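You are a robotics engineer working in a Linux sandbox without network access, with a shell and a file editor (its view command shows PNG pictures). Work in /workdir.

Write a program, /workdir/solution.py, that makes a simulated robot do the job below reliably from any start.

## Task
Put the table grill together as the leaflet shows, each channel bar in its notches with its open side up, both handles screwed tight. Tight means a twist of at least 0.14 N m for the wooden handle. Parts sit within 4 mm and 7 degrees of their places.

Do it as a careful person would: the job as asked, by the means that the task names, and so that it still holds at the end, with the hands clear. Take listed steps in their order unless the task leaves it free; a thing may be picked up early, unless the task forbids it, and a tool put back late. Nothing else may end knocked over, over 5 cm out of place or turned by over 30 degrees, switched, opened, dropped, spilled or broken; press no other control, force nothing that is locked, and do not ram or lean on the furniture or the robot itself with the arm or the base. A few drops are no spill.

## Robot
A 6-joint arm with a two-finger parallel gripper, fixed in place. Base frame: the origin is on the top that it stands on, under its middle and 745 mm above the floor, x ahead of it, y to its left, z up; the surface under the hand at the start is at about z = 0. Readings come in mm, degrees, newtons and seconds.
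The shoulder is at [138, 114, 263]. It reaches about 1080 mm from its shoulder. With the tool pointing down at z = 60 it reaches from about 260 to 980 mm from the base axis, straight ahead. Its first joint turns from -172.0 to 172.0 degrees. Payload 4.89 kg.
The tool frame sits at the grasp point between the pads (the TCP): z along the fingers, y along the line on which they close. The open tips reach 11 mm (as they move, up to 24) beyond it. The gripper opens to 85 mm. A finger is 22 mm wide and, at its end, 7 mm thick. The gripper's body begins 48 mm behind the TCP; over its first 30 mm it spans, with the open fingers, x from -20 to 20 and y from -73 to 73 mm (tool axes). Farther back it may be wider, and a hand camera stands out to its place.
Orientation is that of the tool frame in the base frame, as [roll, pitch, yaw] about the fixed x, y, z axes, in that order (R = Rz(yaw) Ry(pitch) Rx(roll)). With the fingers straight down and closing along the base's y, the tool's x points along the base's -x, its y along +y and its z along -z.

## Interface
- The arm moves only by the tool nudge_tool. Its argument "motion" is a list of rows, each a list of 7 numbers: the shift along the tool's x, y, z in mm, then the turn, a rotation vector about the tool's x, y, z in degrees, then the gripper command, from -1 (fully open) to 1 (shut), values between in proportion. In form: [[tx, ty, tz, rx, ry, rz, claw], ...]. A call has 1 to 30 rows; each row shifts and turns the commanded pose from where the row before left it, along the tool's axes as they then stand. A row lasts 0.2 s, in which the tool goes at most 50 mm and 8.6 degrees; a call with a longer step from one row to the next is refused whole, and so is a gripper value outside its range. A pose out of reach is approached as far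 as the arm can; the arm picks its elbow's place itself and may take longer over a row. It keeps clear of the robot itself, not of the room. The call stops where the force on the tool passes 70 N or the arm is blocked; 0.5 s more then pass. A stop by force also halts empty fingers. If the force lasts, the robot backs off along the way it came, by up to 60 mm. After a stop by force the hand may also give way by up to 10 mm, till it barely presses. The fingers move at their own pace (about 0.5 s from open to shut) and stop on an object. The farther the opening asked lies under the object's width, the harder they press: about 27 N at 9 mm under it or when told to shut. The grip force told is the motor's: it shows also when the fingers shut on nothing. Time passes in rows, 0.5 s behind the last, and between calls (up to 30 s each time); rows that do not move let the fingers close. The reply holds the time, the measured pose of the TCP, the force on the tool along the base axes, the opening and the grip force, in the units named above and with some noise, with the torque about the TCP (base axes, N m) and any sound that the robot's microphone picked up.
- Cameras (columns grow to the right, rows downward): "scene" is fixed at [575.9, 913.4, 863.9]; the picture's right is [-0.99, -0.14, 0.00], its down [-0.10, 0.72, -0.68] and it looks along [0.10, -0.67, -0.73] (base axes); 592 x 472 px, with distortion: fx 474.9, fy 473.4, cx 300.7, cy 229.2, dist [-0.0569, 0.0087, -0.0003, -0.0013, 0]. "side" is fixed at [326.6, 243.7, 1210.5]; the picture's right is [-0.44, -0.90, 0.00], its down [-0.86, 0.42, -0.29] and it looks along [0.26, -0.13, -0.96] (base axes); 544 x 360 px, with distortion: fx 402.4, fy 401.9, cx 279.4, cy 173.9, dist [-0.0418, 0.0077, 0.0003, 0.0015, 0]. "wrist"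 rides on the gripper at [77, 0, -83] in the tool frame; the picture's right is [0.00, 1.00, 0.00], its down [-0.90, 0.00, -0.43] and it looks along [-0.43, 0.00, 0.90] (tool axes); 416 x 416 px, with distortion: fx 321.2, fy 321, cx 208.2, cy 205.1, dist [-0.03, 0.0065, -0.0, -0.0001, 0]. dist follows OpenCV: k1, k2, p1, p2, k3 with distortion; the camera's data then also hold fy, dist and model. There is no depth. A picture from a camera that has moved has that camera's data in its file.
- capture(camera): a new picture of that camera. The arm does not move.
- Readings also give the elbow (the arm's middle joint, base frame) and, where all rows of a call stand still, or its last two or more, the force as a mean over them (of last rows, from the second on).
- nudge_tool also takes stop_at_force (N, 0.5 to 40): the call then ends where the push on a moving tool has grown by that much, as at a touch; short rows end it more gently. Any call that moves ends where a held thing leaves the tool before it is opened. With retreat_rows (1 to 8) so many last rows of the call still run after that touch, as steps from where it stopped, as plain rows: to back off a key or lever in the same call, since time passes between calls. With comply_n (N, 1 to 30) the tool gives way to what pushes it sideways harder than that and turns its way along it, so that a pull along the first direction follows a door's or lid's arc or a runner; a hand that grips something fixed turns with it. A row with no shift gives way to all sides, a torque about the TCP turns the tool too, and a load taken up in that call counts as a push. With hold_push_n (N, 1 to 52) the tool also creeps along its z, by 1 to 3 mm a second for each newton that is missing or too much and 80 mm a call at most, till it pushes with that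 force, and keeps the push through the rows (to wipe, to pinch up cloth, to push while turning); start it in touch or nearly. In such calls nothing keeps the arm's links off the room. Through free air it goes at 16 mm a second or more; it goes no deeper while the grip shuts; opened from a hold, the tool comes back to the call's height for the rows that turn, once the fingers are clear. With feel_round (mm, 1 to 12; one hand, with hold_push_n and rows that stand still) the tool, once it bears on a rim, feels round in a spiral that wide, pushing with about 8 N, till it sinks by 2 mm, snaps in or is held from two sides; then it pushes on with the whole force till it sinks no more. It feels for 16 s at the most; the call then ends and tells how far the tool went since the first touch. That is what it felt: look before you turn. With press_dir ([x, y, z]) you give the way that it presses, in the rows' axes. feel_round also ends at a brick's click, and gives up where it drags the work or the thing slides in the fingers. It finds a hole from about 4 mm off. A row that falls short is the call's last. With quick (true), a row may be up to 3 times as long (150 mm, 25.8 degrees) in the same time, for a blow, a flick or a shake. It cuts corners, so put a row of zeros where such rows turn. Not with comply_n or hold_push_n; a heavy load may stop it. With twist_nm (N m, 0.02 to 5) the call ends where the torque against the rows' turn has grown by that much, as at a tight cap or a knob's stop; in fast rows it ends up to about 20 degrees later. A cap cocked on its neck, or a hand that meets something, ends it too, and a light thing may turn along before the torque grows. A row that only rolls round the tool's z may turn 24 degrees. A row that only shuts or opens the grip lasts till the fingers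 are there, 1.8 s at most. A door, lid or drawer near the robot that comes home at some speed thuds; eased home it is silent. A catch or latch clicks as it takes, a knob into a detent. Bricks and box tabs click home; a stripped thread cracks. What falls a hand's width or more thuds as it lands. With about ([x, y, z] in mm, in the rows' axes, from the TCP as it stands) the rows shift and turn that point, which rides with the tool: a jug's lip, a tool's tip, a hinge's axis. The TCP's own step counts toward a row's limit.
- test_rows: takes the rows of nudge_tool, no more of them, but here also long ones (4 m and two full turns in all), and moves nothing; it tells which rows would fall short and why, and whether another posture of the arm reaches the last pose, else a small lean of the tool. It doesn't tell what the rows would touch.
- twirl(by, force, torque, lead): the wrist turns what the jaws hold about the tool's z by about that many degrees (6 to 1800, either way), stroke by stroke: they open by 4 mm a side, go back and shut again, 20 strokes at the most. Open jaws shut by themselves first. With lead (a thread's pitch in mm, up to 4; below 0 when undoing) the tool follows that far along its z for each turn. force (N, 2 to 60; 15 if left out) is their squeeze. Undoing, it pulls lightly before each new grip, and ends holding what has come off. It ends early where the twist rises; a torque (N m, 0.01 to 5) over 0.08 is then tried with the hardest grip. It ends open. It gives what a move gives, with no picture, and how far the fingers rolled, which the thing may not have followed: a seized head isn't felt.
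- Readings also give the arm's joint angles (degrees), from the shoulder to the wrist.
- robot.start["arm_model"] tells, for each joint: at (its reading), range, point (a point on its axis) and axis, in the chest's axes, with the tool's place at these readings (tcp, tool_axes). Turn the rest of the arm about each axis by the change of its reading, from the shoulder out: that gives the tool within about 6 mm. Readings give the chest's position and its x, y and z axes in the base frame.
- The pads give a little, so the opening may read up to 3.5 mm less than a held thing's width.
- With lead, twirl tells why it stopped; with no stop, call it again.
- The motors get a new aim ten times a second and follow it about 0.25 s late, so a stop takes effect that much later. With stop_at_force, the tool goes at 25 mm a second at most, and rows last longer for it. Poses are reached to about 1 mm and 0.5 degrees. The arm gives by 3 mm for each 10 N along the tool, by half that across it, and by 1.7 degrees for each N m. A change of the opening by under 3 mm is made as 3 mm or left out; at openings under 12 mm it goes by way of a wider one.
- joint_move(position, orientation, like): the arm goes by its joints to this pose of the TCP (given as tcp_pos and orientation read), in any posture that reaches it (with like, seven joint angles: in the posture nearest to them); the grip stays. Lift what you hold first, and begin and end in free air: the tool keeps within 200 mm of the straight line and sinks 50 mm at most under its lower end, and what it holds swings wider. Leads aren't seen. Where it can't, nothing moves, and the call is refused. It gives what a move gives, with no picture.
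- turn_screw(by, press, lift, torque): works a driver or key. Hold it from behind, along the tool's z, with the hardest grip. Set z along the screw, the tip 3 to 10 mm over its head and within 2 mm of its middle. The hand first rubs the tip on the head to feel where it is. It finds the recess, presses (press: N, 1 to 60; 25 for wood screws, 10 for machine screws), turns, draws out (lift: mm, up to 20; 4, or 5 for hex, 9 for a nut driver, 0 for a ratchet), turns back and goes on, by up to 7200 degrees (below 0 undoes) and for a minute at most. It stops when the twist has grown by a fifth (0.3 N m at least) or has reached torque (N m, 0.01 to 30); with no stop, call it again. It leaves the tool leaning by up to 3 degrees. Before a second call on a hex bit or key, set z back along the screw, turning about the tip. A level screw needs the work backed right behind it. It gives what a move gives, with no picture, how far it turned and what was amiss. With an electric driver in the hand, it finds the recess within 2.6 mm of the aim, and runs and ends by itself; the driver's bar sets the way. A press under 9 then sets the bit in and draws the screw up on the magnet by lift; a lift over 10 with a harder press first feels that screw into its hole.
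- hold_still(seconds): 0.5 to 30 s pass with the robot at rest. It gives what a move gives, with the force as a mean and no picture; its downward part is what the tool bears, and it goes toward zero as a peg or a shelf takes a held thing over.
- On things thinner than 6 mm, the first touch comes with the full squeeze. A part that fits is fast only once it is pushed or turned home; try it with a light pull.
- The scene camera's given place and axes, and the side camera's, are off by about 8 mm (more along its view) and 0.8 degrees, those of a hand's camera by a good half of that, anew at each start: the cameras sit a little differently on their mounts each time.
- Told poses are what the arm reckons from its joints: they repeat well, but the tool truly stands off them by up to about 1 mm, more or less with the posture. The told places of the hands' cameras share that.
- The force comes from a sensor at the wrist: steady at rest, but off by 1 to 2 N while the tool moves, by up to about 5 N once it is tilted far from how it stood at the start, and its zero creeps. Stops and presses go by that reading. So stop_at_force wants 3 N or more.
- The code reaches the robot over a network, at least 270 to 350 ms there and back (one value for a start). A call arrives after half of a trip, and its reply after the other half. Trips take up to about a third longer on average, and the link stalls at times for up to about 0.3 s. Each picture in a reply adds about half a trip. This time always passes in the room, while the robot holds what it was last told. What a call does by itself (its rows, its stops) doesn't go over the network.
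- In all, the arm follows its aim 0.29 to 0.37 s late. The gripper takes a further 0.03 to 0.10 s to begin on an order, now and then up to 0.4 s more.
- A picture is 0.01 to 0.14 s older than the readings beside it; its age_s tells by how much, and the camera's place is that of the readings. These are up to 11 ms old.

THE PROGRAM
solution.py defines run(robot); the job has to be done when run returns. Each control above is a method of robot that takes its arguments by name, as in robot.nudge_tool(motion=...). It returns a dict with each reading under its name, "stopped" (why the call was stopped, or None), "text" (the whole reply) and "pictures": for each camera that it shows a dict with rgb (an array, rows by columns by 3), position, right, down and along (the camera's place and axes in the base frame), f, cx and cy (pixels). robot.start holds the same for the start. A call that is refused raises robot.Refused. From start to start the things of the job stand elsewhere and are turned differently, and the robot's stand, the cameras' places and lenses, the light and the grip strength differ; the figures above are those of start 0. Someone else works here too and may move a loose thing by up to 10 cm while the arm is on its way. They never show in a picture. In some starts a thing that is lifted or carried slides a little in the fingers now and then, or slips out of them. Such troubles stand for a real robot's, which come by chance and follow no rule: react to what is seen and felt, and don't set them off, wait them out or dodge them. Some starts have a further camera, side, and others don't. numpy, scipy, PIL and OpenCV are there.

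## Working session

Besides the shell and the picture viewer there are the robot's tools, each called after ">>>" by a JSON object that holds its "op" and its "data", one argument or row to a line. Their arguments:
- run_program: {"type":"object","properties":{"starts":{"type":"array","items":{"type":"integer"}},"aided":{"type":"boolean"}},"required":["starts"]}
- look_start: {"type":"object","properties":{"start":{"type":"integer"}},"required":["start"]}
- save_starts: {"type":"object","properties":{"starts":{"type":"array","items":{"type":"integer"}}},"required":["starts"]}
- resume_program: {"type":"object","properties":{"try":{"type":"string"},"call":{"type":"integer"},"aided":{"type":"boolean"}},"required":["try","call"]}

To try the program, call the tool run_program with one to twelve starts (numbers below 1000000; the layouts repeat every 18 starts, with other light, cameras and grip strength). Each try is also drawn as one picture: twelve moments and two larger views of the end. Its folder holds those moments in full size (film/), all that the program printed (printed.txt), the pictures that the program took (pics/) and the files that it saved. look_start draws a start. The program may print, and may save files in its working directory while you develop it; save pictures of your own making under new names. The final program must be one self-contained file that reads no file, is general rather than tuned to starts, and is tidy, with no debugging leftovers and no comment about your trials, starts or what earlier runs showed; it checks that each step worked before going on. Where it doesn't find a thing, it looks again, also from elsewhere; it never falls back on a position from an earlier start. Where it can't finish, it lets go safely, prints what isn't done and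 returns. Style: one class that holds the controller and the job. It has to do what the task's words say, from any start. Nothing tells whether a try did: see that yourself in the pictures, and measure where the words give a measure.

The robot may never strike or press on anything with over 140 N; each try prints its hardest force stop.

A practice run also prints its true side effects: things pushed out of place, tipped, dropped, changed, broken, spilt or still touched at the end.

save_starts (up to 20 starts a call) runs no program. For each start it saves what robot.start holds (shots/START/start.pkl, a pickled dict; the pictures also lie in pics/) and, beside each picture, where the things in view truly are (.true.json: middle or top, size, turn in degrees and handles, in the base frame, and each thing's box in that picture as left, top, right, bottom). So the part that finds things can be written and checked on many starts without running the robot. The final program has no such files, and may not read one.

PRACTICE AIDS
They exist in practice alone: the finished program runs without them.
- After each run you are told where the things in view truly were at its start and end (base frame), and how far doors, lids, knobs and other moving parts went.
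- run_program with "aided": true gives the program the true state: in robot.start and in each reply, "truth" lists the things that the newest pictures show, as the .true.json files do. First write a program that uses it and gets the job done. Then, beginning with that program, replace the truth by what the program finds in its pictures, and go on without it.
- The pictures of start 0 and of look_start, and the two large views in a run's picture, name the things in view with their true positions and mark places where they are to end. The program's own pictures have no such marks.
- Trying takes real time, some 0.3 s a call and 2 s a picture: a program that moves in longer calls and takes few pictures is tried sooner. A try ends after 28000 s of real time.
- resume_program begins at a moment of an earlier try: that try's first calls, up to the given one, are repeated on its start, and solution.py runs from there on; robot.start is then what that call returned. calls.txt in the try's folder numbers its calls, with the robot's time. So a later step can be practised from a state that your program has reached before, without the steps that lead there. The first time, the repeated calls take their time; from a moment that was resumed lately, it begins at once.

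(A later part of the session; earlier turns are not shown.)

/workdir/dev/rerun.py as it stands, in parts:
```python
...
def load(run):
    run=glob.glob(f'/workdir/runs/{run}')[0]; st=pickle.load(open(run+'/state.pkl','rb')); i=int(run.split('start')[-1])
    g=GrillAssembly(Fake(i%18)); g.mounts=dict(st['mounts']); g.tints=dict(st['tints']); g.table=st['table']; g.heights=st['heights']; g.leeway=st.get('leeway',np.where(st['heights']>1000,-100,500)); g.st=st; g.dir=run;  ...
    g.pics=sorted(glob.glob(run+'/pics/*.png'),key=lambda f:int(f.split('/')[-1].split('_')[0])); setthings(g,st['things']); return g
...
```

View /workdir/runs/032_start126/film.png

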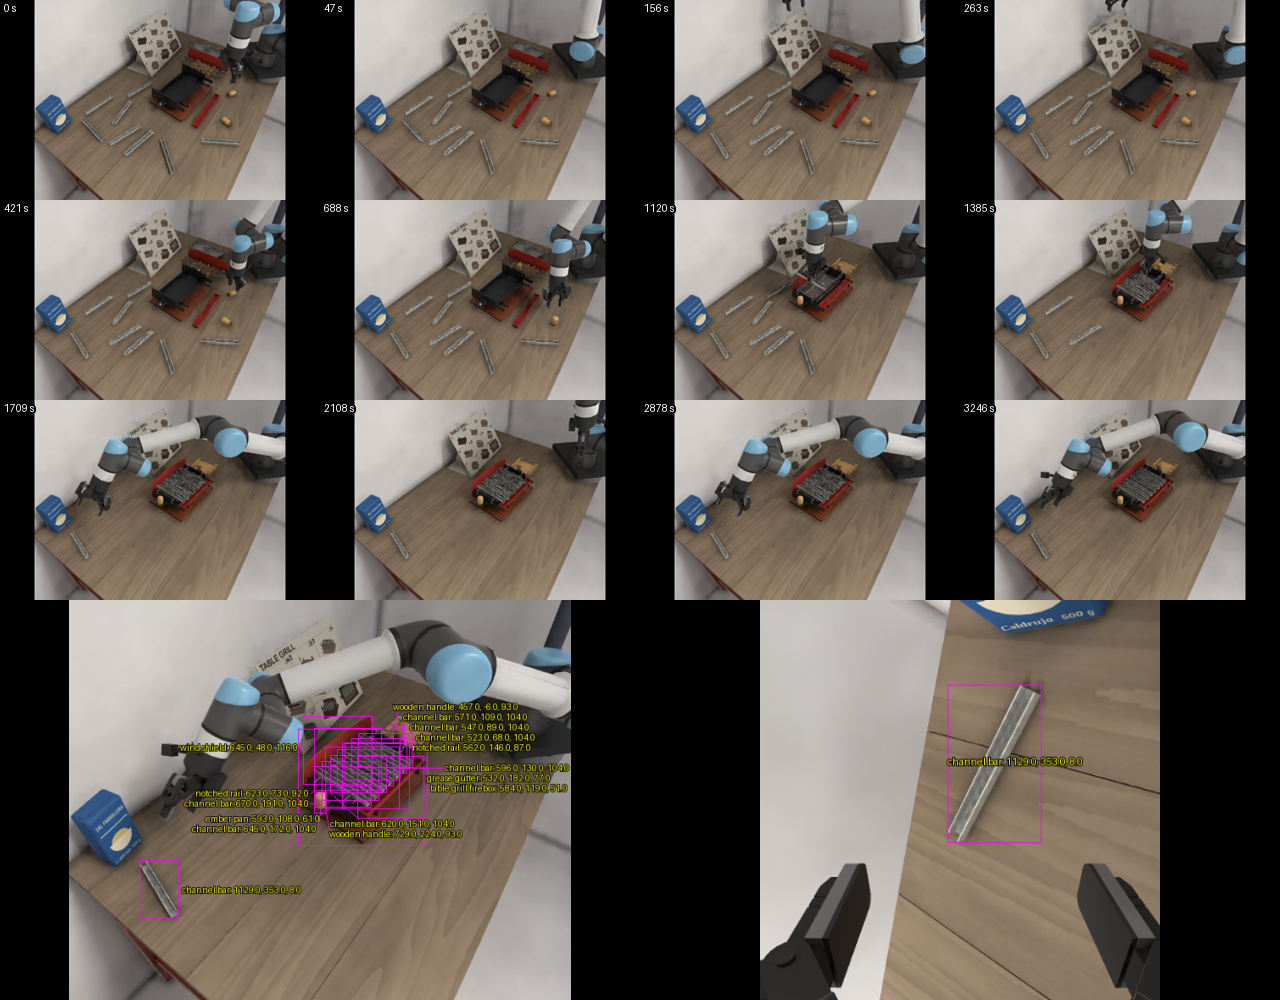

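View /workdir/v/m.png

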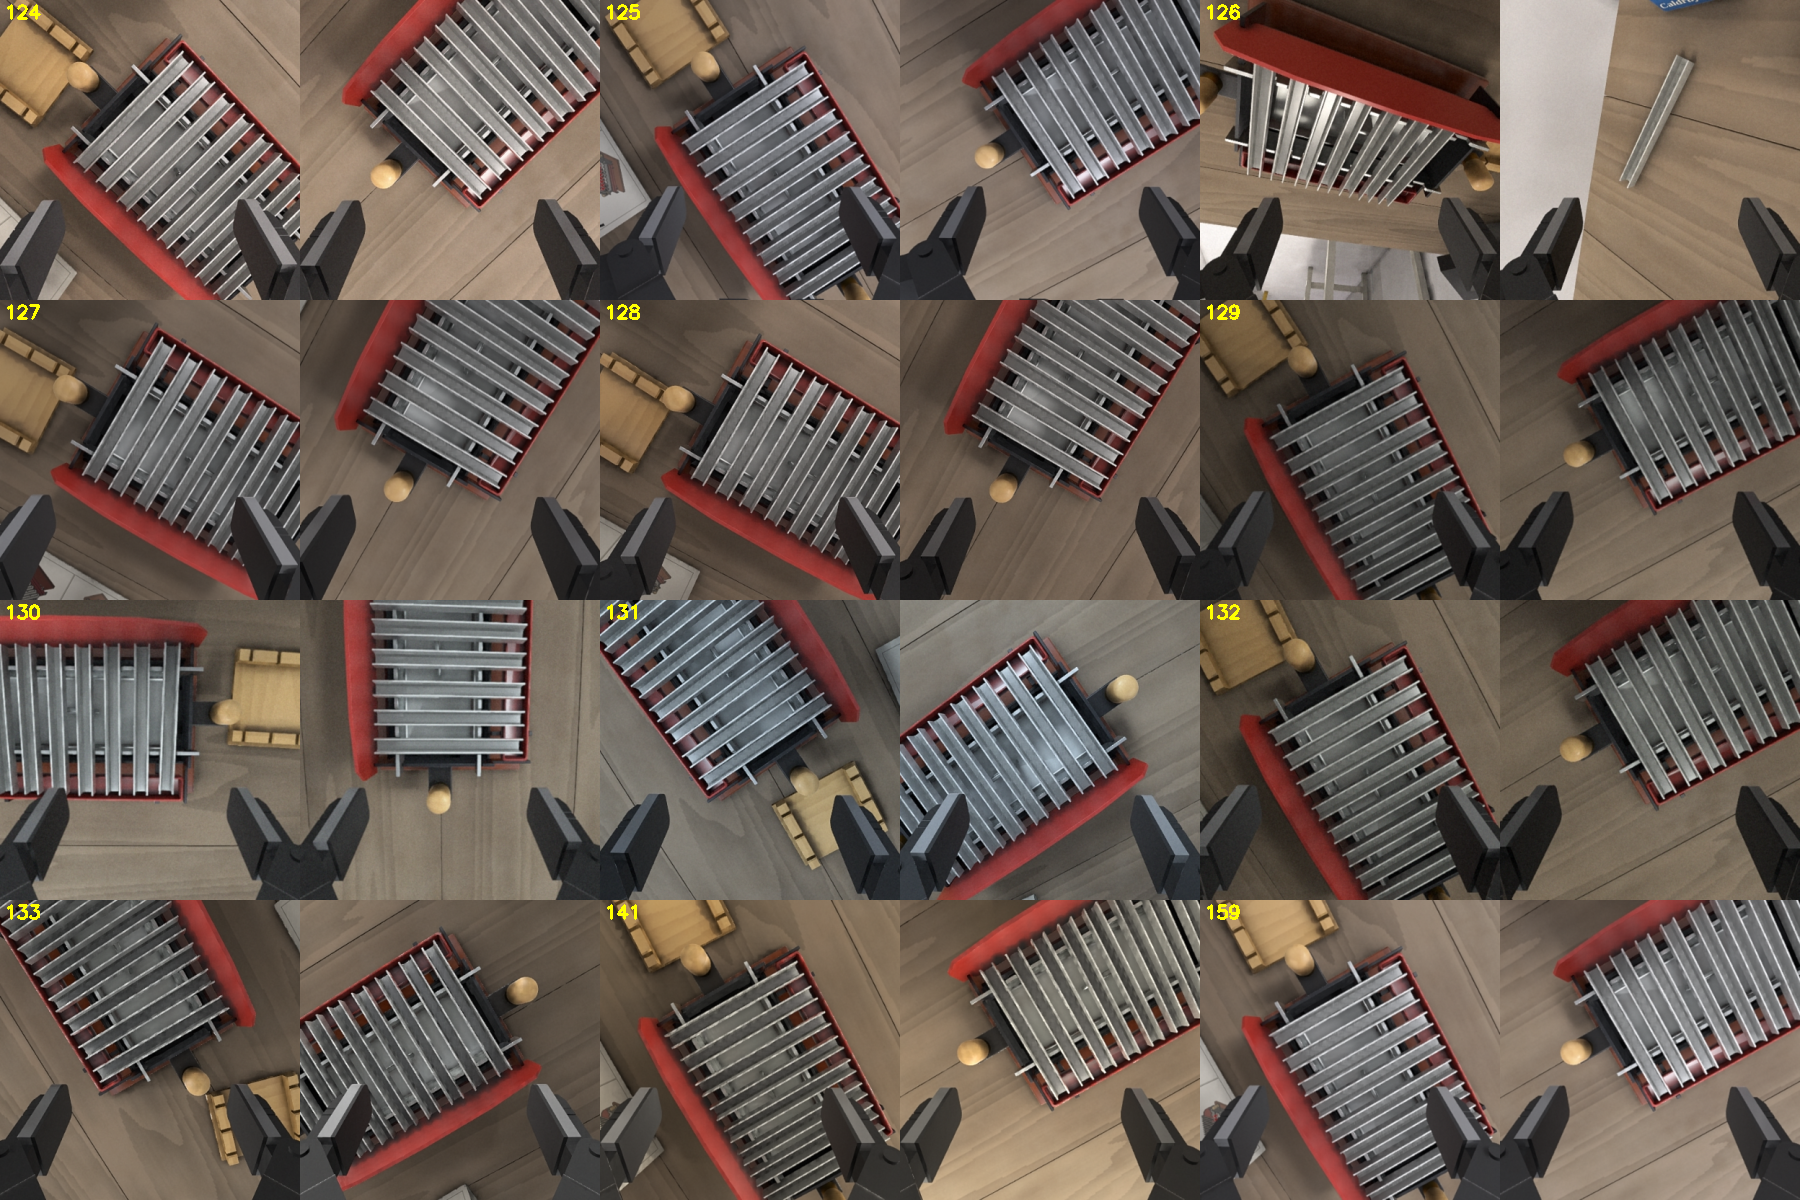

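```bash
cd /workdir && ls dev; cat dev/kin.py; cat dev/log.py; cat dev/t23.py
```

```text
c1.py
c2.py
e1.py
e2.py
e3.py
e4.py
e5.py
e6.py
e7.py
ends.py
fix1.npy
geo.py
ins.py
j_drop.py
j_nohandles.py
j_prep.py
j_reach.py
j_stray.py
j_stray2.py
j_tip.py
kin.py
kin_turn.py
lg.sh
log.py
m1.py
m2.py
m3.py
m4.py
m5.py
m6.py
mkrooms.py
mount1.npy
off.py
old_main.py
ov.py
pp.py
r1.py
rect.py
rerun.py
rooms
slips.py
solution_030.py
solution_032.py
src_015
src_017
src_019
src_021
src_027
src_030
src_032
sub.py
t1.py
t10.py
t11.py
t12.py
t13.py
t14.py
t15.py
t16.py
t17.py
t18.py
t19.py
t2.py
t20.py
t21.py
t22.py
t23.py
t3.py
t4.py
t5.py
t6.py
t7.py
t8.py
t9.py
upset.pkl
x.py
"""kinematic stand-in robot with perfect perception, to exercise the planner and the job's logic"""
import sys,os; sys.path.insert(0,'/workdir'); sys.path.insert(0,'/workdir/dev')
from off import Fake,truth,glob,pickle,time
import solution as S
from solution import *
class Kin:
    class Refused(Exception): pass
    def __init__(s,i):
        s.start=Fake(i).start; s.T=frame(*s.start['tcp_pos'],*s.start['orientation']); s.g=85.; s.t=0; s.width=0
    def reply(s,stopped=None):
        return dict(stopped=stopped,text='',t=s.t,tcp_pos=s.T[:3,3].round(1).tolist(),orientation=Rotation.from_matrix(s.T[:3,:3]).as_euler('xyz',degrees=True).tolist(),finger_gap=s.g,finger_force=0,contact_force=[0,0,0],moment=[0,0,0])
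    def nudge_tool(s,motion,**k):
        assert 1<=len(motion)<=30,len(motion)
        for r in motion:
            assert norm(r[:3])<=50 and norm(r[3:6])<=8.6,r
            s.T=stepped(s.T,np.array(r[:6])); s.g=max((1-r[6])*42.5,s.width if r[6]==1 else 0); s.t+=0.2
        s.t+=0.85
        return s.reply()
    def test_rows(s,motion):
        T=s.T; s.t+=.35
        for r in motion: T=stepped(T,np.array(r[:6]))
        q=joints_for(T,np.array([60,0,263.]))
        return dict(text='would fall short' if q[0]<(-106 if q[1]<5 else -108.5) else 'ok',stopped=None)
    def capture(s,camera): s.t+=.6; return dict(pictures={camera:s.start['pictures'][camera]},text='',stopped=None)
    def twirl(s,**k): s.t+=75; return dict(s.reply('twist'),**{'fingers rolled':1000})
class Blind(S.Logged):
    def fit(s,kind,pose,*a,**k): return pose,0.6
    def sight(s,*a): return True
    def is_there(s,*a): return True
    def is_upset(s,*a): return False
    def look(s,camera='wrist'):
        s.robot.capture(camera=camera); return SimpleNamespace(told=s.tool()@s.camera,camera=camera)
    def pick(s,thing,way): s.robot.r.width=way.width; return super().pick(thing,way)
    def feel_towards(s,goal,pace,force):
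        if pace<2: goal=raised(goal,9)
        return GrillAssembly.feel_towards(s,goal,pace,force) or pace<2
    def survey(s,v): pass
    def follow(s,path,**k):
        if not hasattr(s,'walls'):
            tb,_=pickle.load(open(f'/workdir/dev/rooms/{s.i}.pkl','rb')); keep=s.table,s.leeway,s.firebox
            s.firebox=[t for t in truth(s.i) if t.kind=='firebox'][0]; s.measure_table((abs(apply(inv(tb),s.floor)).max(-1)<1).astype(np.uint8)); s.walls=s.leeway; s.F=s.firebox.pose; s.table,s.leeway,s.firebox=keep; s.near=[]
        P=s.body(joints_for(np.array(path),s.shoulder),s.gap()); L=s.walls[s.cells(P)]; i,j=np.unravel_index(L.argmin(),L.shape)
        if L.min()<25: s.near.append((round(float(L.min())),'hand' if j>=sum(map(len,LIMBS)) else 'limb%d'%np.searchsorted(np.cumsum([len(x) for x in LIMBS]),j,'right'),'end' if i==len(path)-1 else 'beg' if i==0 else 'mid',round(s.robot.t)))
        return super().follow(path,**k)
    def take_stock(s):
        if s.firebox: return
        v=GrillAssembly.look(s,'scene'); s.learn_tint([v]); s.measure_table(s.bare_table([v])); s.heights=np.full(s.leeway.shape,TALLEST)
        s.robot.say('views',len(s.sweep())); bare=s.bare_table([v])
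        TT=truth(s.i)
        for t in TT: s.add(t.kind,t.pose)
        s.firebox=[t for t in s.things if t.kind=='firebox'][0]; rack=[t for t in s.things if t.kind=='rack'][0]
        for t in s.things:
            if t.kind in('rail','shield'): t.base=rack
            elif s.shake and t.kind not in('firebox','rack') and s.shake.random()<0.25:
                for k in range(30):
                    P=frame(*s.shake.uniform(-70,70,2))@t.pose@frame(rz=s.shake.uniform(-20,20))
                    if distance_to(s.solid(s.others(t)),apply(P,EDGES[t.kind][0][::5])).min()>25 and norm(P[:2,3]-[60,0])<max(1000,norm(t.pose[:2,3]-[60,0])): t.pose=P; break
        f=sorted(glob.glob(f'/workdir/dev/rooms/{s.i}.pkl'))
        if f: tb,s.heights=pickle.load(open(f[-1],'rb')); bare=(abs(apply(inv(tb),s.floor)).max(-1)<1).astype(np.uint8)
        else: s.heights=np.where(norm(s.floor,axis=-1)<200,135,0)
        s.measure_table(bare)
        s.calibrate()
def one(i):
    import io,contextlib,traceback
    os.makedirs(f'/workdir/v/kin/{i}',exist_ok=True); os.chdir(f'/workdir/v/kin/{i}')
    t0=time.time(); g=Blind(S._Robot(Kin(i%18))); g.i=i%18; g.shake=np.random.default_rng(i) if i>=18 else None; out=io.StringIO()
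    with contextlib.redirect_stdout(out):
        try: g.run()
        except Exception: print(traceback.format_exc()[-300:])
    L=out.getvalue().strip().split('\n'); msg='' if L==['the grill is put together'] else ' | '.join(dict.fromkeys(x[:60] for x in L))
    return f"{i} sim {g.robot.t:.0f} calls {g.robot.n} cpu {time.time()-t0:.0f} downs {open('log.txt').read().count('PUT_DOWN')} {msg} {len(g.near)} {sorted(g.near)[:3]}"
if __name__=='__main__':
    from multiprocessing import Pool
    ids=[j for a in sys.argv[1:] for j in (range(int(a.split('-')[0]),int(a.split('-')[1])+1) if '-' in a else [int(a)])]
    with Pool(2) as p:
        for r in p.imap(one,ids): print(r,flush=True)


# ======================= development logger (not part of the final program) =======================
import pickle as _pk, time as _time, traceback as _tb
np.set_printoptions(suppress=True, linewidth=220, precision=1)
_KIND={'table grill firebox':'firebox','ember pan':'pan','grease gutter':'gutter','notched rail':'rail','wind shield':'shield','channel bar':'bar','wooden handle':'handle'}
class _Robot:
    def __init__(s,r): s.r=r; s.start=r.start; s.Refused=r.Refused; s.n=0; s.pics=0; s.truth=r.start.get('truth'); s.t=r.start.get('t',0); s.f=open('log.txt','w'); s.views=[]
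    def say(s,*a): print(f'[{s.n} {s.t:.0f}s p{s.pics-1}]',*a,file=s.f,flush=True)
    def __getattr__(s,name):
        def call(**kw):
            r=getattr(s.r,name)(**kw); s.n+=1; s.t=r.get('t',s.t)
            if name=='capture': s.pics+=1; s.truth=r.get('truth')
            extra={k:v for k,v in r.items() if k not in('stopped','text','t','tcp_pos','orientation','contact_force','moment','finger_gap','finger_force','joint angles','elbow','mean force','chest position','chest axes','pictures','taken','truth') and not k.startswith(('joints allow','hardest press','stops so far','stopped in row'))}
            hp=[v for k,v in r.items() if k.startswith('hardest press')]
            if hp and hp!=s.__dict__.get('hp'): s.hp=hp; s.say('!!!! ARM PRESS',hp,r.get('joint angles'),r['tcp_pos'],r['orientation'])
            if name=='test_rows':
                if 'fall short' in r['text']: s.say('  test_rows',r['text'][:160])
            elif name!='capture' and (r['stopped'] or extra or 'out of reach' in r['text'] or (len(kw)>1 and 'stop_at_force' not in kw) or 'heard' in r['text'] or 'sound' in r['text']):
                s.say('  ',name,[f'{k}={v}' for k,v in kw.items() if k in('stop_at_force','feel_round','comply_n')],(r['stopped'] or '').replace('the force on the tool changed by as much as was asked','PUSH').replace('stopped in ','').split('; the commanded')[0][:150],r['tcp_pos'],'F',r['contact_force'],r['moment'],'gap',r['finger_gap'],extra or '','SHORT' if 'out of reach' in r['text'] else '',[l for l in r['text'].split('\n') if 'heard' in l or 'sound' in l] or '')
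            return r
        return call
class Logged(GrillAssembly):
    def err(s,kind,pose):
        tr=s.robot.truth
        if not tr: return ''
        tr=tr['things'] if isinstance(tr,dict) else tr
        c=[t for t in tr if _KIND.get(t['name'])==('handle' if kind=='upright' else kind)]
        if not c: return 'no truth'
        mid=apply(pose,np.array([[0,0,EXTENTS[kind][2]/2]]))[0]
        t=min(c,key=lambda t:norm(mid-t['centre'])); yaw=t['yaw']+(90 if kind=='bar' else 180 if kind=='handle' else 0); m=360 if kind in('handle','firebox') else 180
        return f"ERR {pose[:3,:3].T@(mid-t['centre'])} {(heading(pose)-yaw+m/2)%m-m/2:.1f} tilt {t['tilt']}"
    def look(s,camera='wrist'):
        v=super().look(camera); v.index=s.robot.pics-1
        s.robot.views.append(dict(index=v.index,camera=camera,reading={k:s.reading[k] for k in('tcp_pos','orientation','finger_gap')},truth=s.robot.truth,mounts=dict(s.mounts),tints=dict(s.tints),
            things=[dict(kind=t.kind,pose=t.pose,seat=t.seat,base=t.base and t.base.kind,held=bool(s.held and s.held.thing is t)) for t in s.things],grasp=s.held and s.held.grasp))
        return v
    def fit(s,kind,pose,views,spread,*a,**k):
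        p,q=super().fit(kind,pose,views,spread,*a,**k); s.robot.say('   fit',kind,len(views),f'q={q:.2f} moved',steps(pose,p),s.err(kind,p) if len(views)<6 else ''); return p,q
    def locate(s,kind,views,*a,**k):
        f=super().locate(kind,views,*a,**k); s.robot.say('   locate',kind,[round(x[0],2) for x in f[:11]],s.err(kind,f[0][1]) if f and len(views)==1 else ''); return f
    def plan(s,thing,targets,*a,**k):
        t0=_time.process_time(); p=super().plan(thing,targets,*a,**k)
        if p:
            w=p[0]; z=w.hold[:3,2]
            s.robot.say('  plan',thing.kind,len(targets),f'cost {w.cost:.1f} x {w.hold[0,3]:.0f} z {w.hold[2,3]:.0f} tilt {np.degrees(np.arcsin(w.hold[2,0])):.0f} mis',steps(w.hold,w.approach)[3:],'open',w.opening,'q',joints_for(thing.pose@w.approach,s.shoulder).round(),joints_for(p[1]@w.hold,s.shoulder).round(),f'{_time.process_time()-t0:.1f}s')
        else: s.robot.say('  plan',thing.kind,len(targets),'NONE',f'{_time.process_time()-t0:.1f}s')
        return p
    def set_gap(s,gap):
        super().set_gap(gap)
        if gap==0: s.robot.say('   shut',s.gap(),s.reading['finger_force'],s.reading['contact_force'])
    def lower(s,goal,*a):
        h=super().lower(goal,*a); s.robot.say('   lowered',s.held.thing.kind,steps(goal@inv(s.held.grasp),s.tool()@inv(s.held.grasp))); return h
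    def hover(s,seat):
        g=super().hover(seat); s.robot.say('   held',s.held.thing.kind,s.err(s.held.thing.kind,s.held.thing.pose),'fb',s.err('firebox',s.firebox.pose)); return g
    def dump(s):
        _pk.dump(dict(views=s.robot.views,heights=s.heights,leeway=s.leeway,table=s.table,mounts=s.mounts,tints=s.tints,things=[dict(kind=t.kind,pose=t.pose,seat=t.seat,base=t.base and t.base.kind) for t in s.things]),open('state.pkl','wb'))
def _wrap(name):
    base=getattr(Logged,name)
    def f(s,*a,**k):
        if name not in('is_there','is_seated','insert','screw_on'): s.robot.say(name.upper(),*[x.kind+str(x.pose[:3,3]) if hasattr(x,'kind') else x for x in a if isinstance(x,str) or hasattr(x,'kind')])
        try: r=base(s,*a,**k)
        except Exception as e: s.robot.say('!!',name,repr(e)); raise
        if isinstance(r,(bool,np.bool_)) and not r: s.robot.say(' ->',name,r)
        return r
    setattr(Logged,name,f)
def _tt(s,*a,_b=Logged.touch_top):
    h=_b(s,*a); s.robot.say('   touched top',round(h,1),s.err(a[0].kind,a[0].pose)); return h
Logged.touch_top=_tt
def _iu(s,t,v,_b=Logged.is_upset):
    r=_b(s,t,v)
    if r: s.robot.say(' -> UPSET',s.err(t.kind,t.pose))
    return r
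Logged.is_upset=_iu
for _n in 'survey calibrate find pick put_down insert screw_on is_seated is_there advance take_stock free_hand review'.split():
    if hasattr(Logged,_n): _wrap(_n)
def verdict(g):
    if not g.robot.truth: return
    tr={}
    for t in [t for v in g.robot.views[-2:] for t in (v['truth']['things'] if isinstance(v['truth'],dict) else v['truth'])]: tr[t['name'],tuple(np.round(np.array(t['centre'])/3))]=t
    g.look('scene'); T=g.robot.truth; T=T['things'] if isinstance(T,dict) else T
    T=T+[t for t in tr.values() if not any(u['name']==t['name'] and norm(np.subtract(u['centre'],t['centre']))<5 for u in T)]
    fb=[t for t in T if t['name']=='table grill firebox'][0]; F=frame(*fb['centre'][:2],0,rz=fb['yaw']); bad=[]; worst=0
    for name,kind,seat in STEPS:
        c=[t for t in T if _KIND.get(t['name'])==('handle' if kind=='upright' else kind)]
        want=apply(seat,np.array([[0,0,EXTENTS[kind][2]/2]]))[0]
        if not c: bad.append(name+' unseen'); continue
        e,t=min([(apply(inv(F),np.array([t['centre']],float))[0]-want,t) for t in c],key=lambda x:norm(x[0]))
        if norm(e)>3.5 or (kind!='upright' and t['tilt']>6): bad.append(f"{name} {e.round()} t{t['tilt']}")
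        else: worst=max(worst,norm(e))
    print('VERDICT','OK' if not bad else bad[:4],len(bad),f'worst {worst:.1f}'); g.robot.say('VERDICT',bad,worst)
def job(g): g.run(); verdict(g)
def run(robot):
    g=Logged(_Robot(robot))
    try: job(g)
    except Exception: g.robot.say(_tb.format_exc()); print(_tb.format_exc()[-700:])
    g.robot.say('END cpu',round(_time.process_time())); g.dump()
def _ls(s,v,_b=Logged.locate_stray):
    r=_b(s,v); s.robot.say('  stray',round(r[0],2),steps(s.firebox.pose,r[1]).round()); return r
Logged.locate_stray=_ls
def _sg(s,v,_b=Logged.search_grill):
    _b(s,v); T=[t for e in s.robot.views[-5:] for t in e['truth'] or [] if t['name']=='channel bar' and t['centre'][2]>12]
    T={tuple(t['centre']):t for t in T if all(norm(apply(u.pose,np.array([[0,0,8.]]))[0]-t['centre'])>6 for u in s.things if u.kind=='bar' and u.seat is not None)}
    for t in T.values(): s.robot.say('  TRUE stray',apply(inv(s.firebox.pose),np.array([t['centre']],float))[0].round(),'tilt',t['tilt'],[(steps(u.pose@frame(z=8),frame(*t['centre']))[:3].round(1),u.upset) for u in s.things if u.kind=='bar' and u.base is s.firebox and u.seat is None])
Logged.search_grill=_sg
from rerun import *
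np.set_printoptions(suppress=True,precision=0,linewidth=200)
g=load('027_start69'); v=pic(g,20,True); g.can_reach=lambda *a:True
h=min([t for t in g.things if t.kind=='handle'],key=lambda t:norm(t.pose[:2,3]-(386,-120))); P0=h.pose
for d in([0,0,0],[2,0,0],[-2,0,0],[0,2,0],[0,-2,0],[0,0,4],[0,0,-4]):
    h.pose=P0@frame(d[0],d[1],rz=d[2]); s,c=g.free_spots(h,'upright'); w,T=g.plan(h,s@STAND_UP,c); pick=h.pose@w.approach
    q=joints_for(raised(pick,np.r_[0:51:2]),g.shoulder); B=g.body(q,w.opening).reshape(-1,3)
    print(d,'tilt',round(np.degrees(np.arcsin(w.hold[2,0]))),'open',w.opening,steps(w.hold,w.approach)[3:],'firebox',distance_to(SHAPES['firebox'],apply(inv(g.firebox.pose),B)).min().round(1),'all',g.clearance(q,w.opening,g.things).min().round(1))
```

```bash
cd /workdir && ls runs/032_start126/pics | grep png | sed -n 17,30p | tr '\n' ' '; echo; python3 - <<'EOF'
import cv2,numpy as np,glob
fs=sorted(glob.glob('runs/032_start126/pics/*wrist.png'),key=lambda f:int(f.split('/')[-1].split('_')[0]))
sel=[f for f in fs if 72<=int(f.split('/')[-1].split('_')[0])<=112][:8]
ims=[]
for f in sel:
    im=cv2.imread(f); cv2.putText(im,f.split('/')[-1][:3],(4,18),0,0.6,(0,255,255),2); ims.append(im)
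ims+=[0*ims[0]]*(-len(ims)%4)
cv2.imwrite('v/m2.png',np.vstack([np.hstack(ims[i:i+4]) for i in range(0,len(ims),4)]))
print(sel)
EOF
awk '{print $4}' runs/032_start133/calls.txt | uniq -c | awk '$1>8' | head -20; cat dev/rerun.py; cat dev/off.py
```

```text
066_wrist.png 070_wrist.png 075_wrist.png 080_wrist.png 086_wrist.png 092_wrist.png 1002_wrist.png 1006_wrist.png 1010_wrist.png 1014_wrist.png 1018_wrist.png 1022_wrist.png 1027_wrist.png 1031_wrist.png 
['runs/032_start126/pics/075_wrist.png', 'runs/032_start126/pics/080_wrist.png', 'runs/032_start126/pics/086_wrist.png', 'runs/032_start126/pics/092_wrist.png', 'runs/032_start126/pics/103_wrist.png', 'runs/032_start126/pics/108_wrist.png', 'runs/032_start126/pics/112_wrist.png']
     16 test_rows
     83 test_rows
    111 test_rows
    306 test_rows
     10 nudge_tool
      9 nudge_tool
      9 nudge_tool
     13 test_rows
from off import *
def load(run):
    run=glob.glob(f'/workdir/runs/{run}')[0]; st=pickle.load(open(run+'/state.pkl','rb')); i=int(run.split('start')[-1])
    g=GrillAssembly(Fake(i%18)); g.mounts=dict(st['mounts']); g.tints=dict(st['tints']); g.table=st['table']; g.heights=st['heights']; g.leeway=st.get('leeway',np.where(st['heights']>1000,-100,500)); g.st=st; g.dir=run; g.i=i
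    g.pics=sorted(glob.glob(run+'/pics/*.png'),key=lambda f:int(f.split('/')[-1].split('_')[0])); setthings(g,st['things']); return g
def setthings(g,ths):
    g.things=[SimpleNamespace(kind=t['kind'],pose=t['pose'],seat=t['seat'],base=t['base'],held=t.get('held'),upset=False) for t in ths]
    for t in g.things: t.base=next((o for o in g.things if o.kind==t.base),None)
    g.firebox=next((t for t in g.things if t.kind=='firebox'),None)
def pic(g,k,state=False):
    e=[v for v in g.st['views'] if v['index']==k][0]; f=g.pics[k+len(g.pics)-len(g.st['views'])]
    d=json.load(open(f[:-4]+'.json')); d['rgb']=cv2.imread(f)[...,::-1].copy(); g.robot.pic=d; g.reading=dict(g.reading,**e['reading'])
    if state: setthings(g,e['things'])
    v=g.look(e['camera']); v.e=e; return v
def ortho(g,views,step=3):
    R=abs(g.table[:2,:2]).sum(1).max()+40; P=g.grid(g.table[:3,3],R,step); tot=w=0
    for v in views:
        px=g.project(v,P); r=g.eye(v)[:3,3]-P; k=(g.sample(v.clear,px,cv2.INTER_NEAREST)*(r[...,2]/norm(r,axis=-1))**10)[...,None]
        tot=tot+k*g.sample(v.lens['rgb'],px); w=w+k
    return (255*(tot/(w+1e-12)/255)**0.7)[...,::-1].astype(np.uint8).copy(),P
def roompic(g,views,step=3):
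    im,P=ortho(g,views,step); H=g.heights[g.cells(P)]
    col=cv2.applyColorMap(np.clip(H*255/280,0,255).astype(np.uint8),cv2.COLORMAP_JET); m=(H>0)&(H<1000); im[m]=im[m]*0.55+col[m]*0.45; im[H>1000]=im[H>1000]*0.5+np.array([60,0,60])
    for t in g.things:
        c=apply(t.pose,np.array([[-1,-1,0],[1,-1,0],[1,1,0],[-1,1,0]])*EXTENTS[t.kind]); cv2.polylines(im,[np.rint((c[:,:2]-P[0,0,:2])/step).astype(np.int32)],True,(0,255,0))
    return im[::-1]
def sweep_views(g):
    n=next(v['index'] for v in g.st['views'] if v['things']); return [pic(g,k) for k in range(1,n)]
import sys,json,pickle,glob,time; sys.path.insert(0,'/workdir')
from main import *
CAM=np.eye(4); CAM[:3,:3]=Rotation.from_matrix(np.array([[0,1,0],[-0.902,0,-0.432],[-0.432,0,0.902]]).T).as_matrix(); CAM[:3,3]=77,0,-83
KIND={'table grill firebox':'firebox','ember pan':'pan','grease gutter':'gutter','notched rail':'rail','wind shield':'shield','channel bar':'bar','wooden handle':'handle'}
class Fake:
    Refused=KeyError
    def __init__(s,i=1): s.start=pickle.load(open(f'/workdir/shots/{i}/start.pkl','rb')); s.pic=None
    def capture(s,camera): return {'pictures':{camera:s.pic or s.start['pictures'][camera]}}
def view(g,png,gap=85):
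    d=json.load(open(png[:-4]+'.json')); d['rgb']=cv2.imread(png)[...,::-1].copy(); g.robot.pic=d
    cam=png[:-4].split('_')[-1]
    if cam=='wrist':
        T=frame(*d['position']); T[:3,:3]=Rotation.from_matrix(np.array([d['right'],d['down'],d['along']]).T).as_matrix(); T=T@inv(CAM)
        g.reading=dict(g.reading,tcp_pos=T[:3,3],orientation=Rotation.from_matrix(T[:3,:3]).as_euler('xyz',degrees=True),finger_gap=gap)
    return g.look(cam)
def thing_of(t):
    k=KIND[t['name']]; yaw=t['yaw']+(90 if k=='bar' else 180 if k=='handle' else 0)
    return SimpleNamespace(kind=k,pose=frame(*t['centre'][:2],t['foot_top_z'][0],rz=yaw))
def truth(i):
    th={}
    for f in glob.glob(f'/workdir/shots/{i%18}/pics/*.true.json'):
        for t in json.load(open(f))['things']: th[(t['name'],tuple(t['centre']))]=t
    out=[thing_of(t) for t in th.values()]
    sh=[t for t in out if t.kind=='shield'][0]; r=min([t for t in out if t.kind=='rail'],key=lambda t:norm(t.pose[:2,3]-sh.pose[:2,3]))
    T=raised(r.pose,-9)
    if steps(T,sh.pose)[1]<0: T=T@frame(rz=180)
    return out+[SimpleNamespace(kind='rack',pose=T)]
def err(kind,T,P):
    c=[steps(T,P)]+([steps(T,P@frame(rz=180))] if kind in SYMMETRIC else [])
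    return min(c,key=lambda s:abs(s[5]))
def overlay(g,v,things,s=2,gamma=0.55,col=(0,255,0)):
    rgb=v.lens['rgb'][...,::-1].copy(); rgb[v.clear==0]=rgb[v.clear==0]*0.6+np.array([40,0,0])
    im=cv2.resize(rgb,None,fx=s,fy=s,interpolation=cv2.INTER_CUBIC); im=(255*(im/255.)**gamma).astype(np.uint8)
    for t in things:
        W=apply(t.pose,EDGES[t.kind][0]); W=W[~hidden_by(g.solid(things),g.eye(v)[:3,3],W)]
        for u,w in (g.project(v,W)+0.5)*s-0.5:
            if 0<=u<im.shape[1]-2 and 0<=w<im.shape[0]-2: im[int(w):int(w)+2,int(u):int(u)+2]=col
    return im
def tile(ims,cols,out='/workdir/v/m.png'):
    H=max(i.shape[0] for i in ims);W=max(i.shape[1] for i in ims)
    ims=[np.pad(i,((0,H-i.shape[0]),(0,W-i.shape[1]),(0,0))) for i in ims]; ims+=[ims[0]*0]*(-len(ims)%cols)
    cv2.imwrite(out,np.vstack([np.hstack(ims[i:i+cols]) for i in range(0,len(ims),cols)]))
np.set_printoptions(suppress=True,linewidth=200,precision=2)
```

View /workdir/v/m2.png

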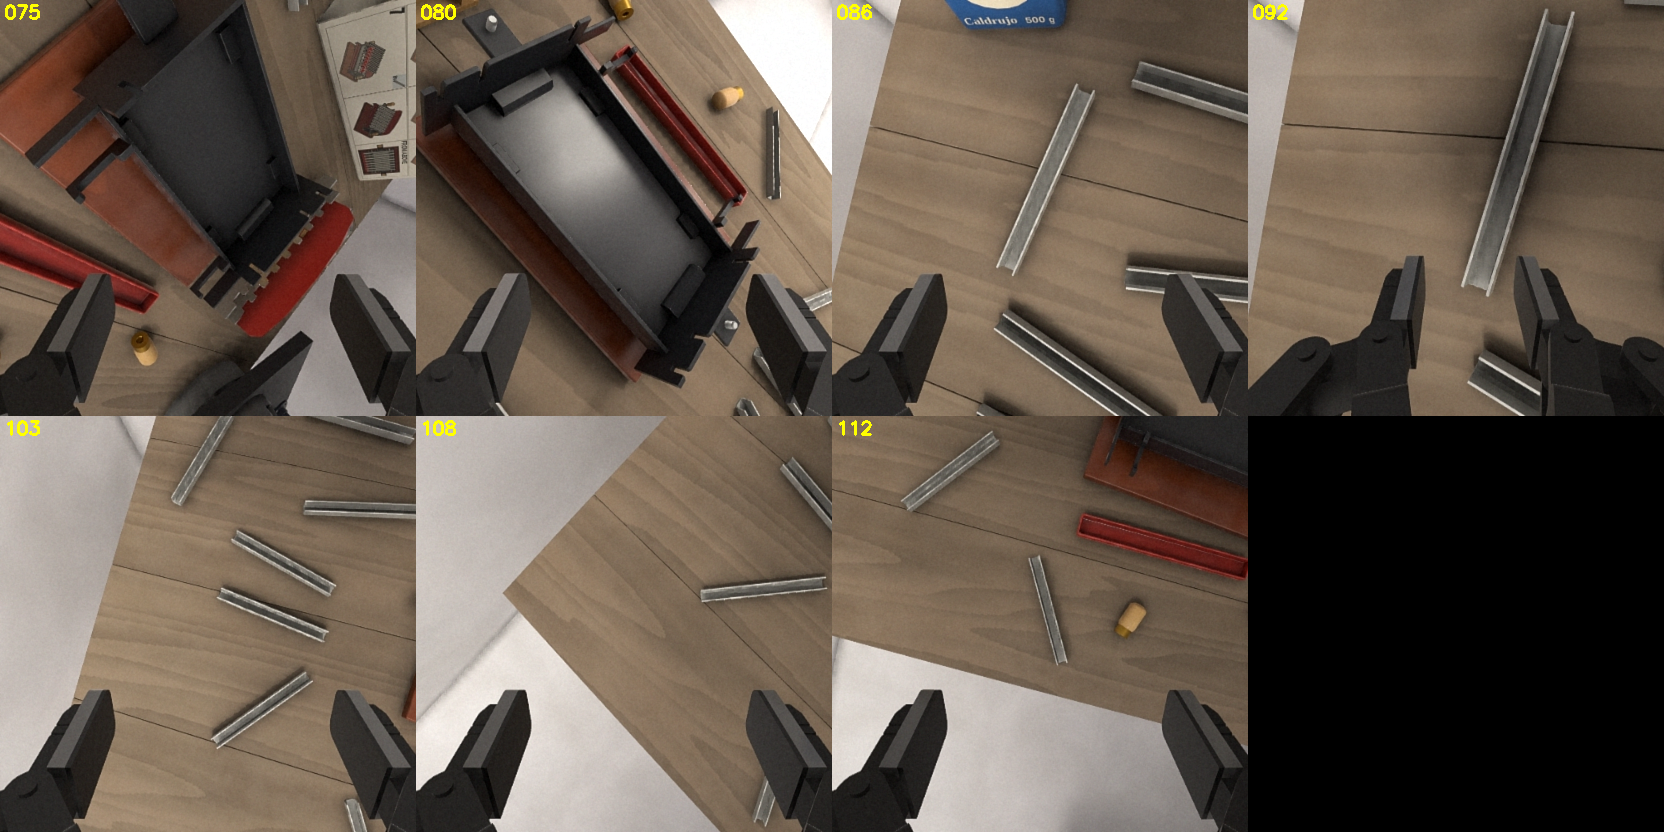

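View /workdir/runs/032_start133/film.png

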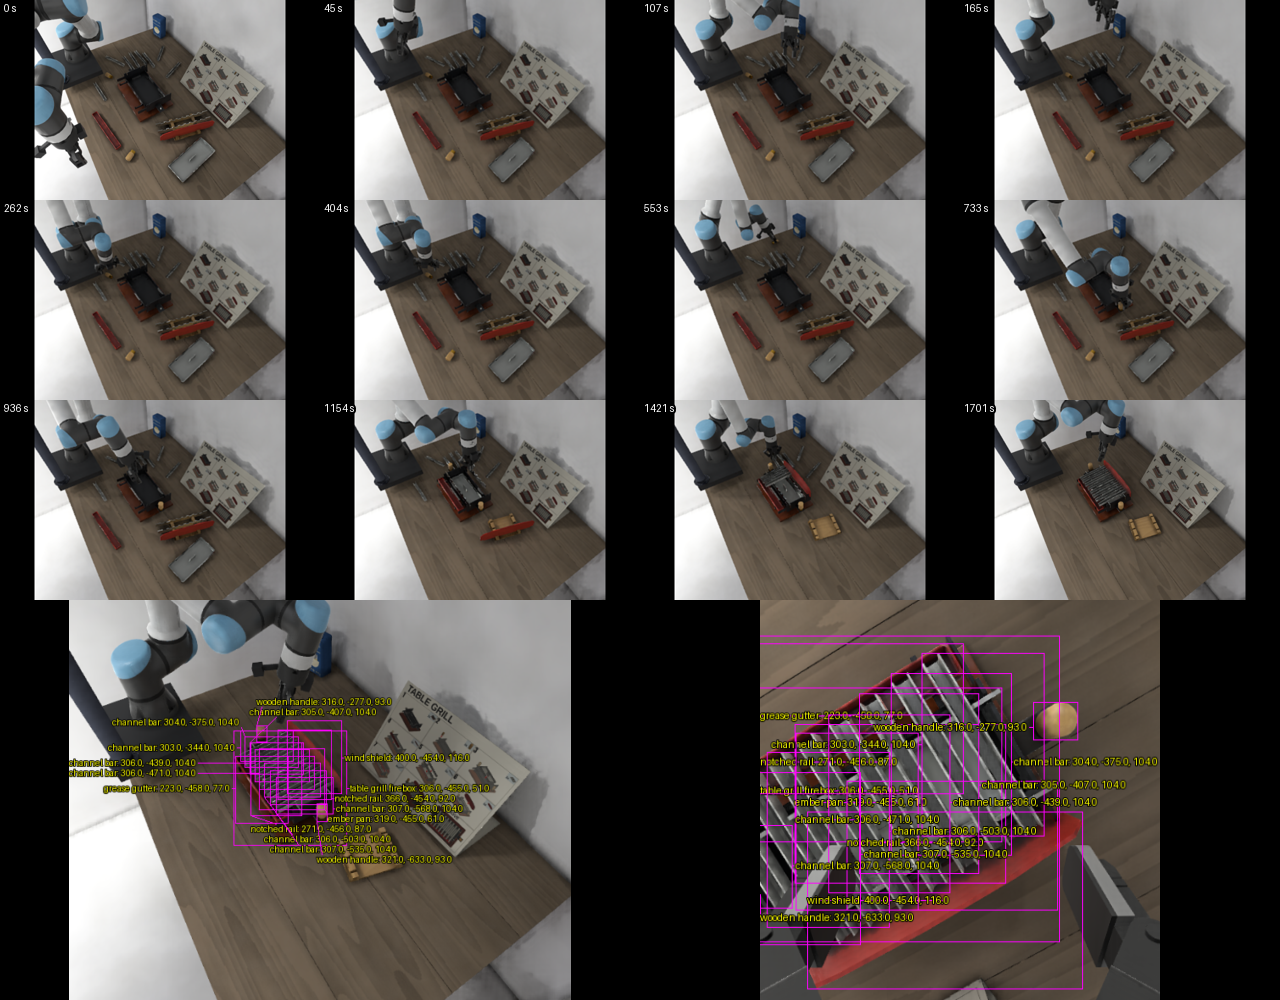

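```bash
cd /workdir && awk '{k=$4; if(k==p){n++}else{if(p!="")printf "%s:%s×%d(%ss) ", s,substr(p,1,4),n,t; p=k;n=1;s=$1;t=$2}}' runs/032_start133/calls.txt | cut -c1-200000 | tr ' ' '\n' | awk -F: '$1>60 && $1<860' | tr '\n' ' ' | sed 's/×1(/(/g' | cut -c1-5000; echo; python3 - <<'EOF'
import cv2,numpy as np,glob,json
fs=sorted(glob.glob('runs/032_start133/pics/*wrist.png'),key=lambda f:int(f.split('/')[-1].split('_')[0]))
print([f.split('/')[-1].split('_')[0] for f in fs][:70])
for f in fs[:70]:
    d=json.load(open(f[:-4]+'.json'))
    if d['position'][2]<330: print(f.split('/')[-1],np.round(d['position']),np.round(d['along'],2))
EOF
```

```text
61:capt(58.4s) 62:test×2(71.3s) 64:nudg(75.0s) 65:capt(75.4s) 66:test×2(75.9s) 68:nudg(80.5s) 69:capt(80.8s) 70:test×2(81.3s) 72:nudg(86.1s) 73:capt(86.4s) 74:test×2(86.9s) 76:nudg(91.1s) 77:capt(91.5s) 78:test×2(92.0s) 80:nudg(96.6s) 81:capt(96.9s) 82:test×2(107.3s) 84:nudg×2(112.5s) 86:capt(114.7s) 87:test×83(115.9s) 170:nudg(146.1s) 171:test×2(146.4s) 173:nudg×5(148.6s) 178:test×2(156.9s) 180:nudg(160.5s) 181:capt(160.8s) 182:test×2(161.3s) 184:nudg(164.9s) 185:capt(165.2s) 186:test×2(165.8s) 188:nudg(168.9s) 189:capt(169.3s) 190:test×2(169.8s) 192:nudg(174.4s) 193:capt(174.7s) 194:test×2(175.2s) 196:nudg(178.4s) 197:capt(178.7s) 198:test×2(179.2s) 200:nudg(185.0s) 201:capt(185.3s) 202:test×2(185.8s) 204:nudg(189.6s) 205:capt(190.0s) 206:test×2(190.5s) 208:nudg(193.7s) 209:capt(194.0s) 210:test×2(194.5s) 212:nudg(197.7s) 213:capt(198.0s) 214:test×2(198.5s) 216:nudg(201.7s) 217:capt(202.0s) 218:test×2(202.5s) 220:nudg(205.7s) 221:capt(206.0s) 222:test×2(206.6s) 224:nudg(210.2s) 225:capt(210.5s) 226:test×2(211.0s) 228:nudg(215.6s) 229:capt(215.9s) 230:test×2(216.4s) 232:nudg(221.2s) 233:capt(221.5s) 234:test×2(222.0s) 236:nudg(226.4s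) 237:capt(226.8s) 238:test×2(227.3s) 240:nudg(231.8s) 241:capt(232.2s) 242:test×2(242.2s) 244:nudg×2(248.8s) 246:capt(251.0s) 247:test×111(252.0s) 358:nudg(291.6s) 359:test×2(292.0s) 361:nudg×5(294.1s) 366:test×2(302.6s) 368:nudg(306.2s) 369:capt(306.5s) 370:test×2(307.0s) 372:nudg(310.6s) 373:capt(310.9s) 374:test×2(311.5s) 376:nudg(314.6s) 377:capt(315.0s) 378:test×2(315.5s) 380:nudg(320.3s) 381:capt(320.6s) 382:test×2(321.1s) 384:nudg(324.9s) 385:capt(325.2s) 386:test×2(325.7s) 388:nudg(329.3s) 389:capt(329.6s) 390:test×2(330.1s) 392:nudg(333.3s) 393:capt(333.7s) 394:test×2(334.2s) 396:nudg(337.4s) 397:capt(337.7s) 398:test×2(338.2s) 400:nudg(341.2s) 401:capt(341.5s) 402:test×2(342.0s) 404:nudg×3(345.1s) 407:capt(353.5s) 408:test×2(354.0s) 410:nudg(357.8s) 411:capt(358.1s) 412:test×2(358.7s) 414:nudg(363.8s) 415:capt(364.2s) 416:test×2(364.7s) 418:nudg(370.3s) 419:capt(370.6s) 420:test×2(371.1s) 422:nudg(375.1s) 423:capt(375.4s) 424:test×2(375.9s) 426:nudg(382.1s) 427:capt(382.5s) 428:test×2(383.0s) 430:nudg(386.3s) 431:capt(386.7s) 432:test×2(397.7s) 434:nudg×2(401.7s) 436:capt(403.9s) 437:test×306(405.0s) 743:nudg(513.4s) 744:test×2(513.8s) 746:nudg×2(518.7s) 748:capt(520.9s) 749:nudg×3(524.7s) 752:test(530.0s) 753:nudg×10(531.9s) 763:test×2(557.7s) 765:nudg(561.3s) 766:capt(561.7s) 767:test×2(564.0s) 769:nudg(565.8s) 770:test(566.1s) 771:nudg×2(570.5s) 773:capt(575.3s) 774:nudg×3(579.1s) 777:test(584.6s) 778:nudg×9(586.7s) 787:test×2(608.5s) 789:nudg×2(610.7s) 791:capt(614.5s) 792:test×2(615.1s) 794:nudg(617.0s) 795:test(617.4s) 796:nudg×3(619.2s) 799:capt(628.2s) 800:nudg×3(632.0s) 803:test(637.4s) 804:nudg×3(639.6s) 807:capt(647.6s) 808:nudg×2(650.9s) 810:twir×2(696.3s) 812:nudg×3(734.4s) 815:test×2(740.3s) 817:nudg(743.1s) 818:capt(743.4s) 819:test×2(743.9s) 821:nudg(746.9s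) 822:capt(747.2s) 823:test×2(748.0s) 825:nudg(752.4s) 826:capt(752.8s) 827:test×2(753.9s) 829:nudg(755.7s) 830:test(756.0s) 831:nudg×3(757.9s) 834:capt(764.7s) 835:nudg×3(768.5s) 838:test(774.1s) 839:nudg×9(776.6s) 848:test×2(800.1s) 850:nudg(803.2s) 851:capt(803.6s) 852:test×2(804.1s) 854:nudg(805.9s) 855:test(806.3s) 856:nudg×3(808.1s) 859:capt(812.9s) 

['000', '023', '028', '032', '037', '042', '046', '051', '055', '060', '065', '070', '075', '080', '085', '090', '095', '102', '203', '208', '212', '217', '221', '226', '230', '234', '239', '243', '248', '252', '256', '261', '265', '270', '276', '402', '407', '411', '415', '420', '424', '428', '432', '436', '443', '447', '452', '456', '460', '464', '469', '475', '791', '811', '818', '837', '846', '854', '868', '872', '876', '884', '902', '910', '917', '931', '935', '939', '945', '953']
090_wrist.png [ 304. -690.  268.] [-0.05  0.8  -0.6 ]
095_wrist.png [ 504. -344.  266.] [-0.72 -0.36 -0.6 ]
102_wrist.png [ 183. -194.  216.] [-0.   -0.1  -0.99]
261_wrist.png [ 464. -548.  309.] [-0.59  0.24 -0.77]
265_wrist.png [ 464. -364.  311.] [-0.59 -0.24 -0.77]
270_wrist.png [ 191. -655.  267.] [ 0.31  0.72 -0.63]
276_wrist.png [ 183. -194.  216.] [ 0.  -0.1 -1. ]
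460_wrist.png [ 464. -366.  311.] [-0.45 -0.38 -0.8 ]
464_wrist.png [ 306. -686.  266.] [-0.09  0.78 -0.62]
469_wrist.png [ 464. -549.  310.] [-0.59  0.29 -0.75]
475_wrist.png [ 225. -194.  211.] [-0.26 -0.09 -0.96]
791_wrist.png [ 263. -266.  132.] [-0.53  0.47 -0.7 ]
811_wrist.png [500.  40. 217.] [ 0.09  0.05 -0.99]
818_wrist.png [600.  72. 133.] [-0.67 -0.22 -0.71]
837_wrist.png [579.  -0. 214.] [ 0.05 -0.09 -0.99]
846_wrist.png [609. -71. 177.] [-0.17  0.39 -0.9 ]
854_wrist.png [ 256. -596.  244.] [ 0.38 -0.21 -0.9 ]
876_wrist.png [  69. -759.  217.] [ 0.05 -0.09 -1.  ]
884_wrist.png [ -42. -819.  104.] [ 0.76  0.42 -0.49]
902_wrist.png [580.  -1. 213.] [-0.  -0.1 -1. ]
910_wrist.png [546.  70. 177.] [ 0.18 -0.39 -0.9 ]
917_wrist.png [ 385. -314.  244.] [-0.38  0.21 -0.9 ]
939_wrist.png [ 316. -932.  329.] [-0.09  0.05 -0.99]
945_wrist.png [ 301. -825.  152.] [ 0.11 -0.7  -0.7 ]
953_wrist.png [ 429. -453.  227.] [-0.71 -0.01 -0.7 ]
```

```bash
cd /workdir && for d in runs/*_start*; do i=${d##*start}; if [ $((i%18)) -eq 7 ]; then echo "$d calls $(wc -l < $d/calls.txt) longest test run: $(awk '{print $4}' $d/calls.txt | uniq -c | sort -rn | head -3 | tr -s ' \n' ' ') | $(head -5 $d/printed.txt | cut -c1-70 | tr '\n' ';')"; fi; done; echo; for d in runs/03[012]_start*; do echo "$d $(awk '{print $4}' $d/calls.txt | uniq -c | grep test_rows | sort -rn | head -1)"; done | awk '$2>10'
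```

```text
runs/002_start7 calls  longest test run:  | 
runs/018_start7 calls 717 longest test run:  36 test_rows 12 nudge_tool 12 nudge_tool  | right handle: the arm did not arrive: out of reach;rear rail: the firebox is not where it was;part of the table was not seen: the arm did not arrive: stopped in row;rear rail: the firebox is not where it was;rear rail: the firebox is not where it was;
runs/019_start7 calls 1104 longest test run:  76 test_rows 13 nudge_tool 12 nudge_tool  | right handle: the arm did not arrive: out of reach;right handle: the fingers did not shut on it;channel bar 1: no free way for the arm;channel bar 1: no free way for the arm;channel bar 1: no free way for the arm;
runs/021_start7 calls 1197 longest test run:  492 test_rows 14 test_rows 9 nudge_tool  | the grill is put together;VERDICT OK 0 worst 1.4;
runs/027_start61 calls 2888 longest test run:  246 test_rows 212 test_rows 49 test_rows  | right handle: no free way for the arm;left handle: it slipped out of the fingers;rear rail: it does not go in;channel bar 1: it slipped out of the fingers;channel bar 1: it does not go in;
runs/031_start115 calls 794 longest test run:  132 test_rows 13 test_rows 9 nudge_tool  | the grill is put together;
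runs/032_start133 calls 1333 longest test run:  306 test_rows 111 test_rows 83 test_rows  | right handle: the arm did not arrive: out of reach;right handle: the arm did not arrive: out of reach;the grill is put together;

runs/031_start115     132 test_rows
runs/032_start133     306 test_rowsbash: runs/002_start7/calls.txt: No such file or directory
awk: fatal: cannot open file `runs/002_start7/calls.txt' for reading: No such file or directory
head: cannot open 'runs/002_start7/printed.txt' for reading: No such file or directory
```

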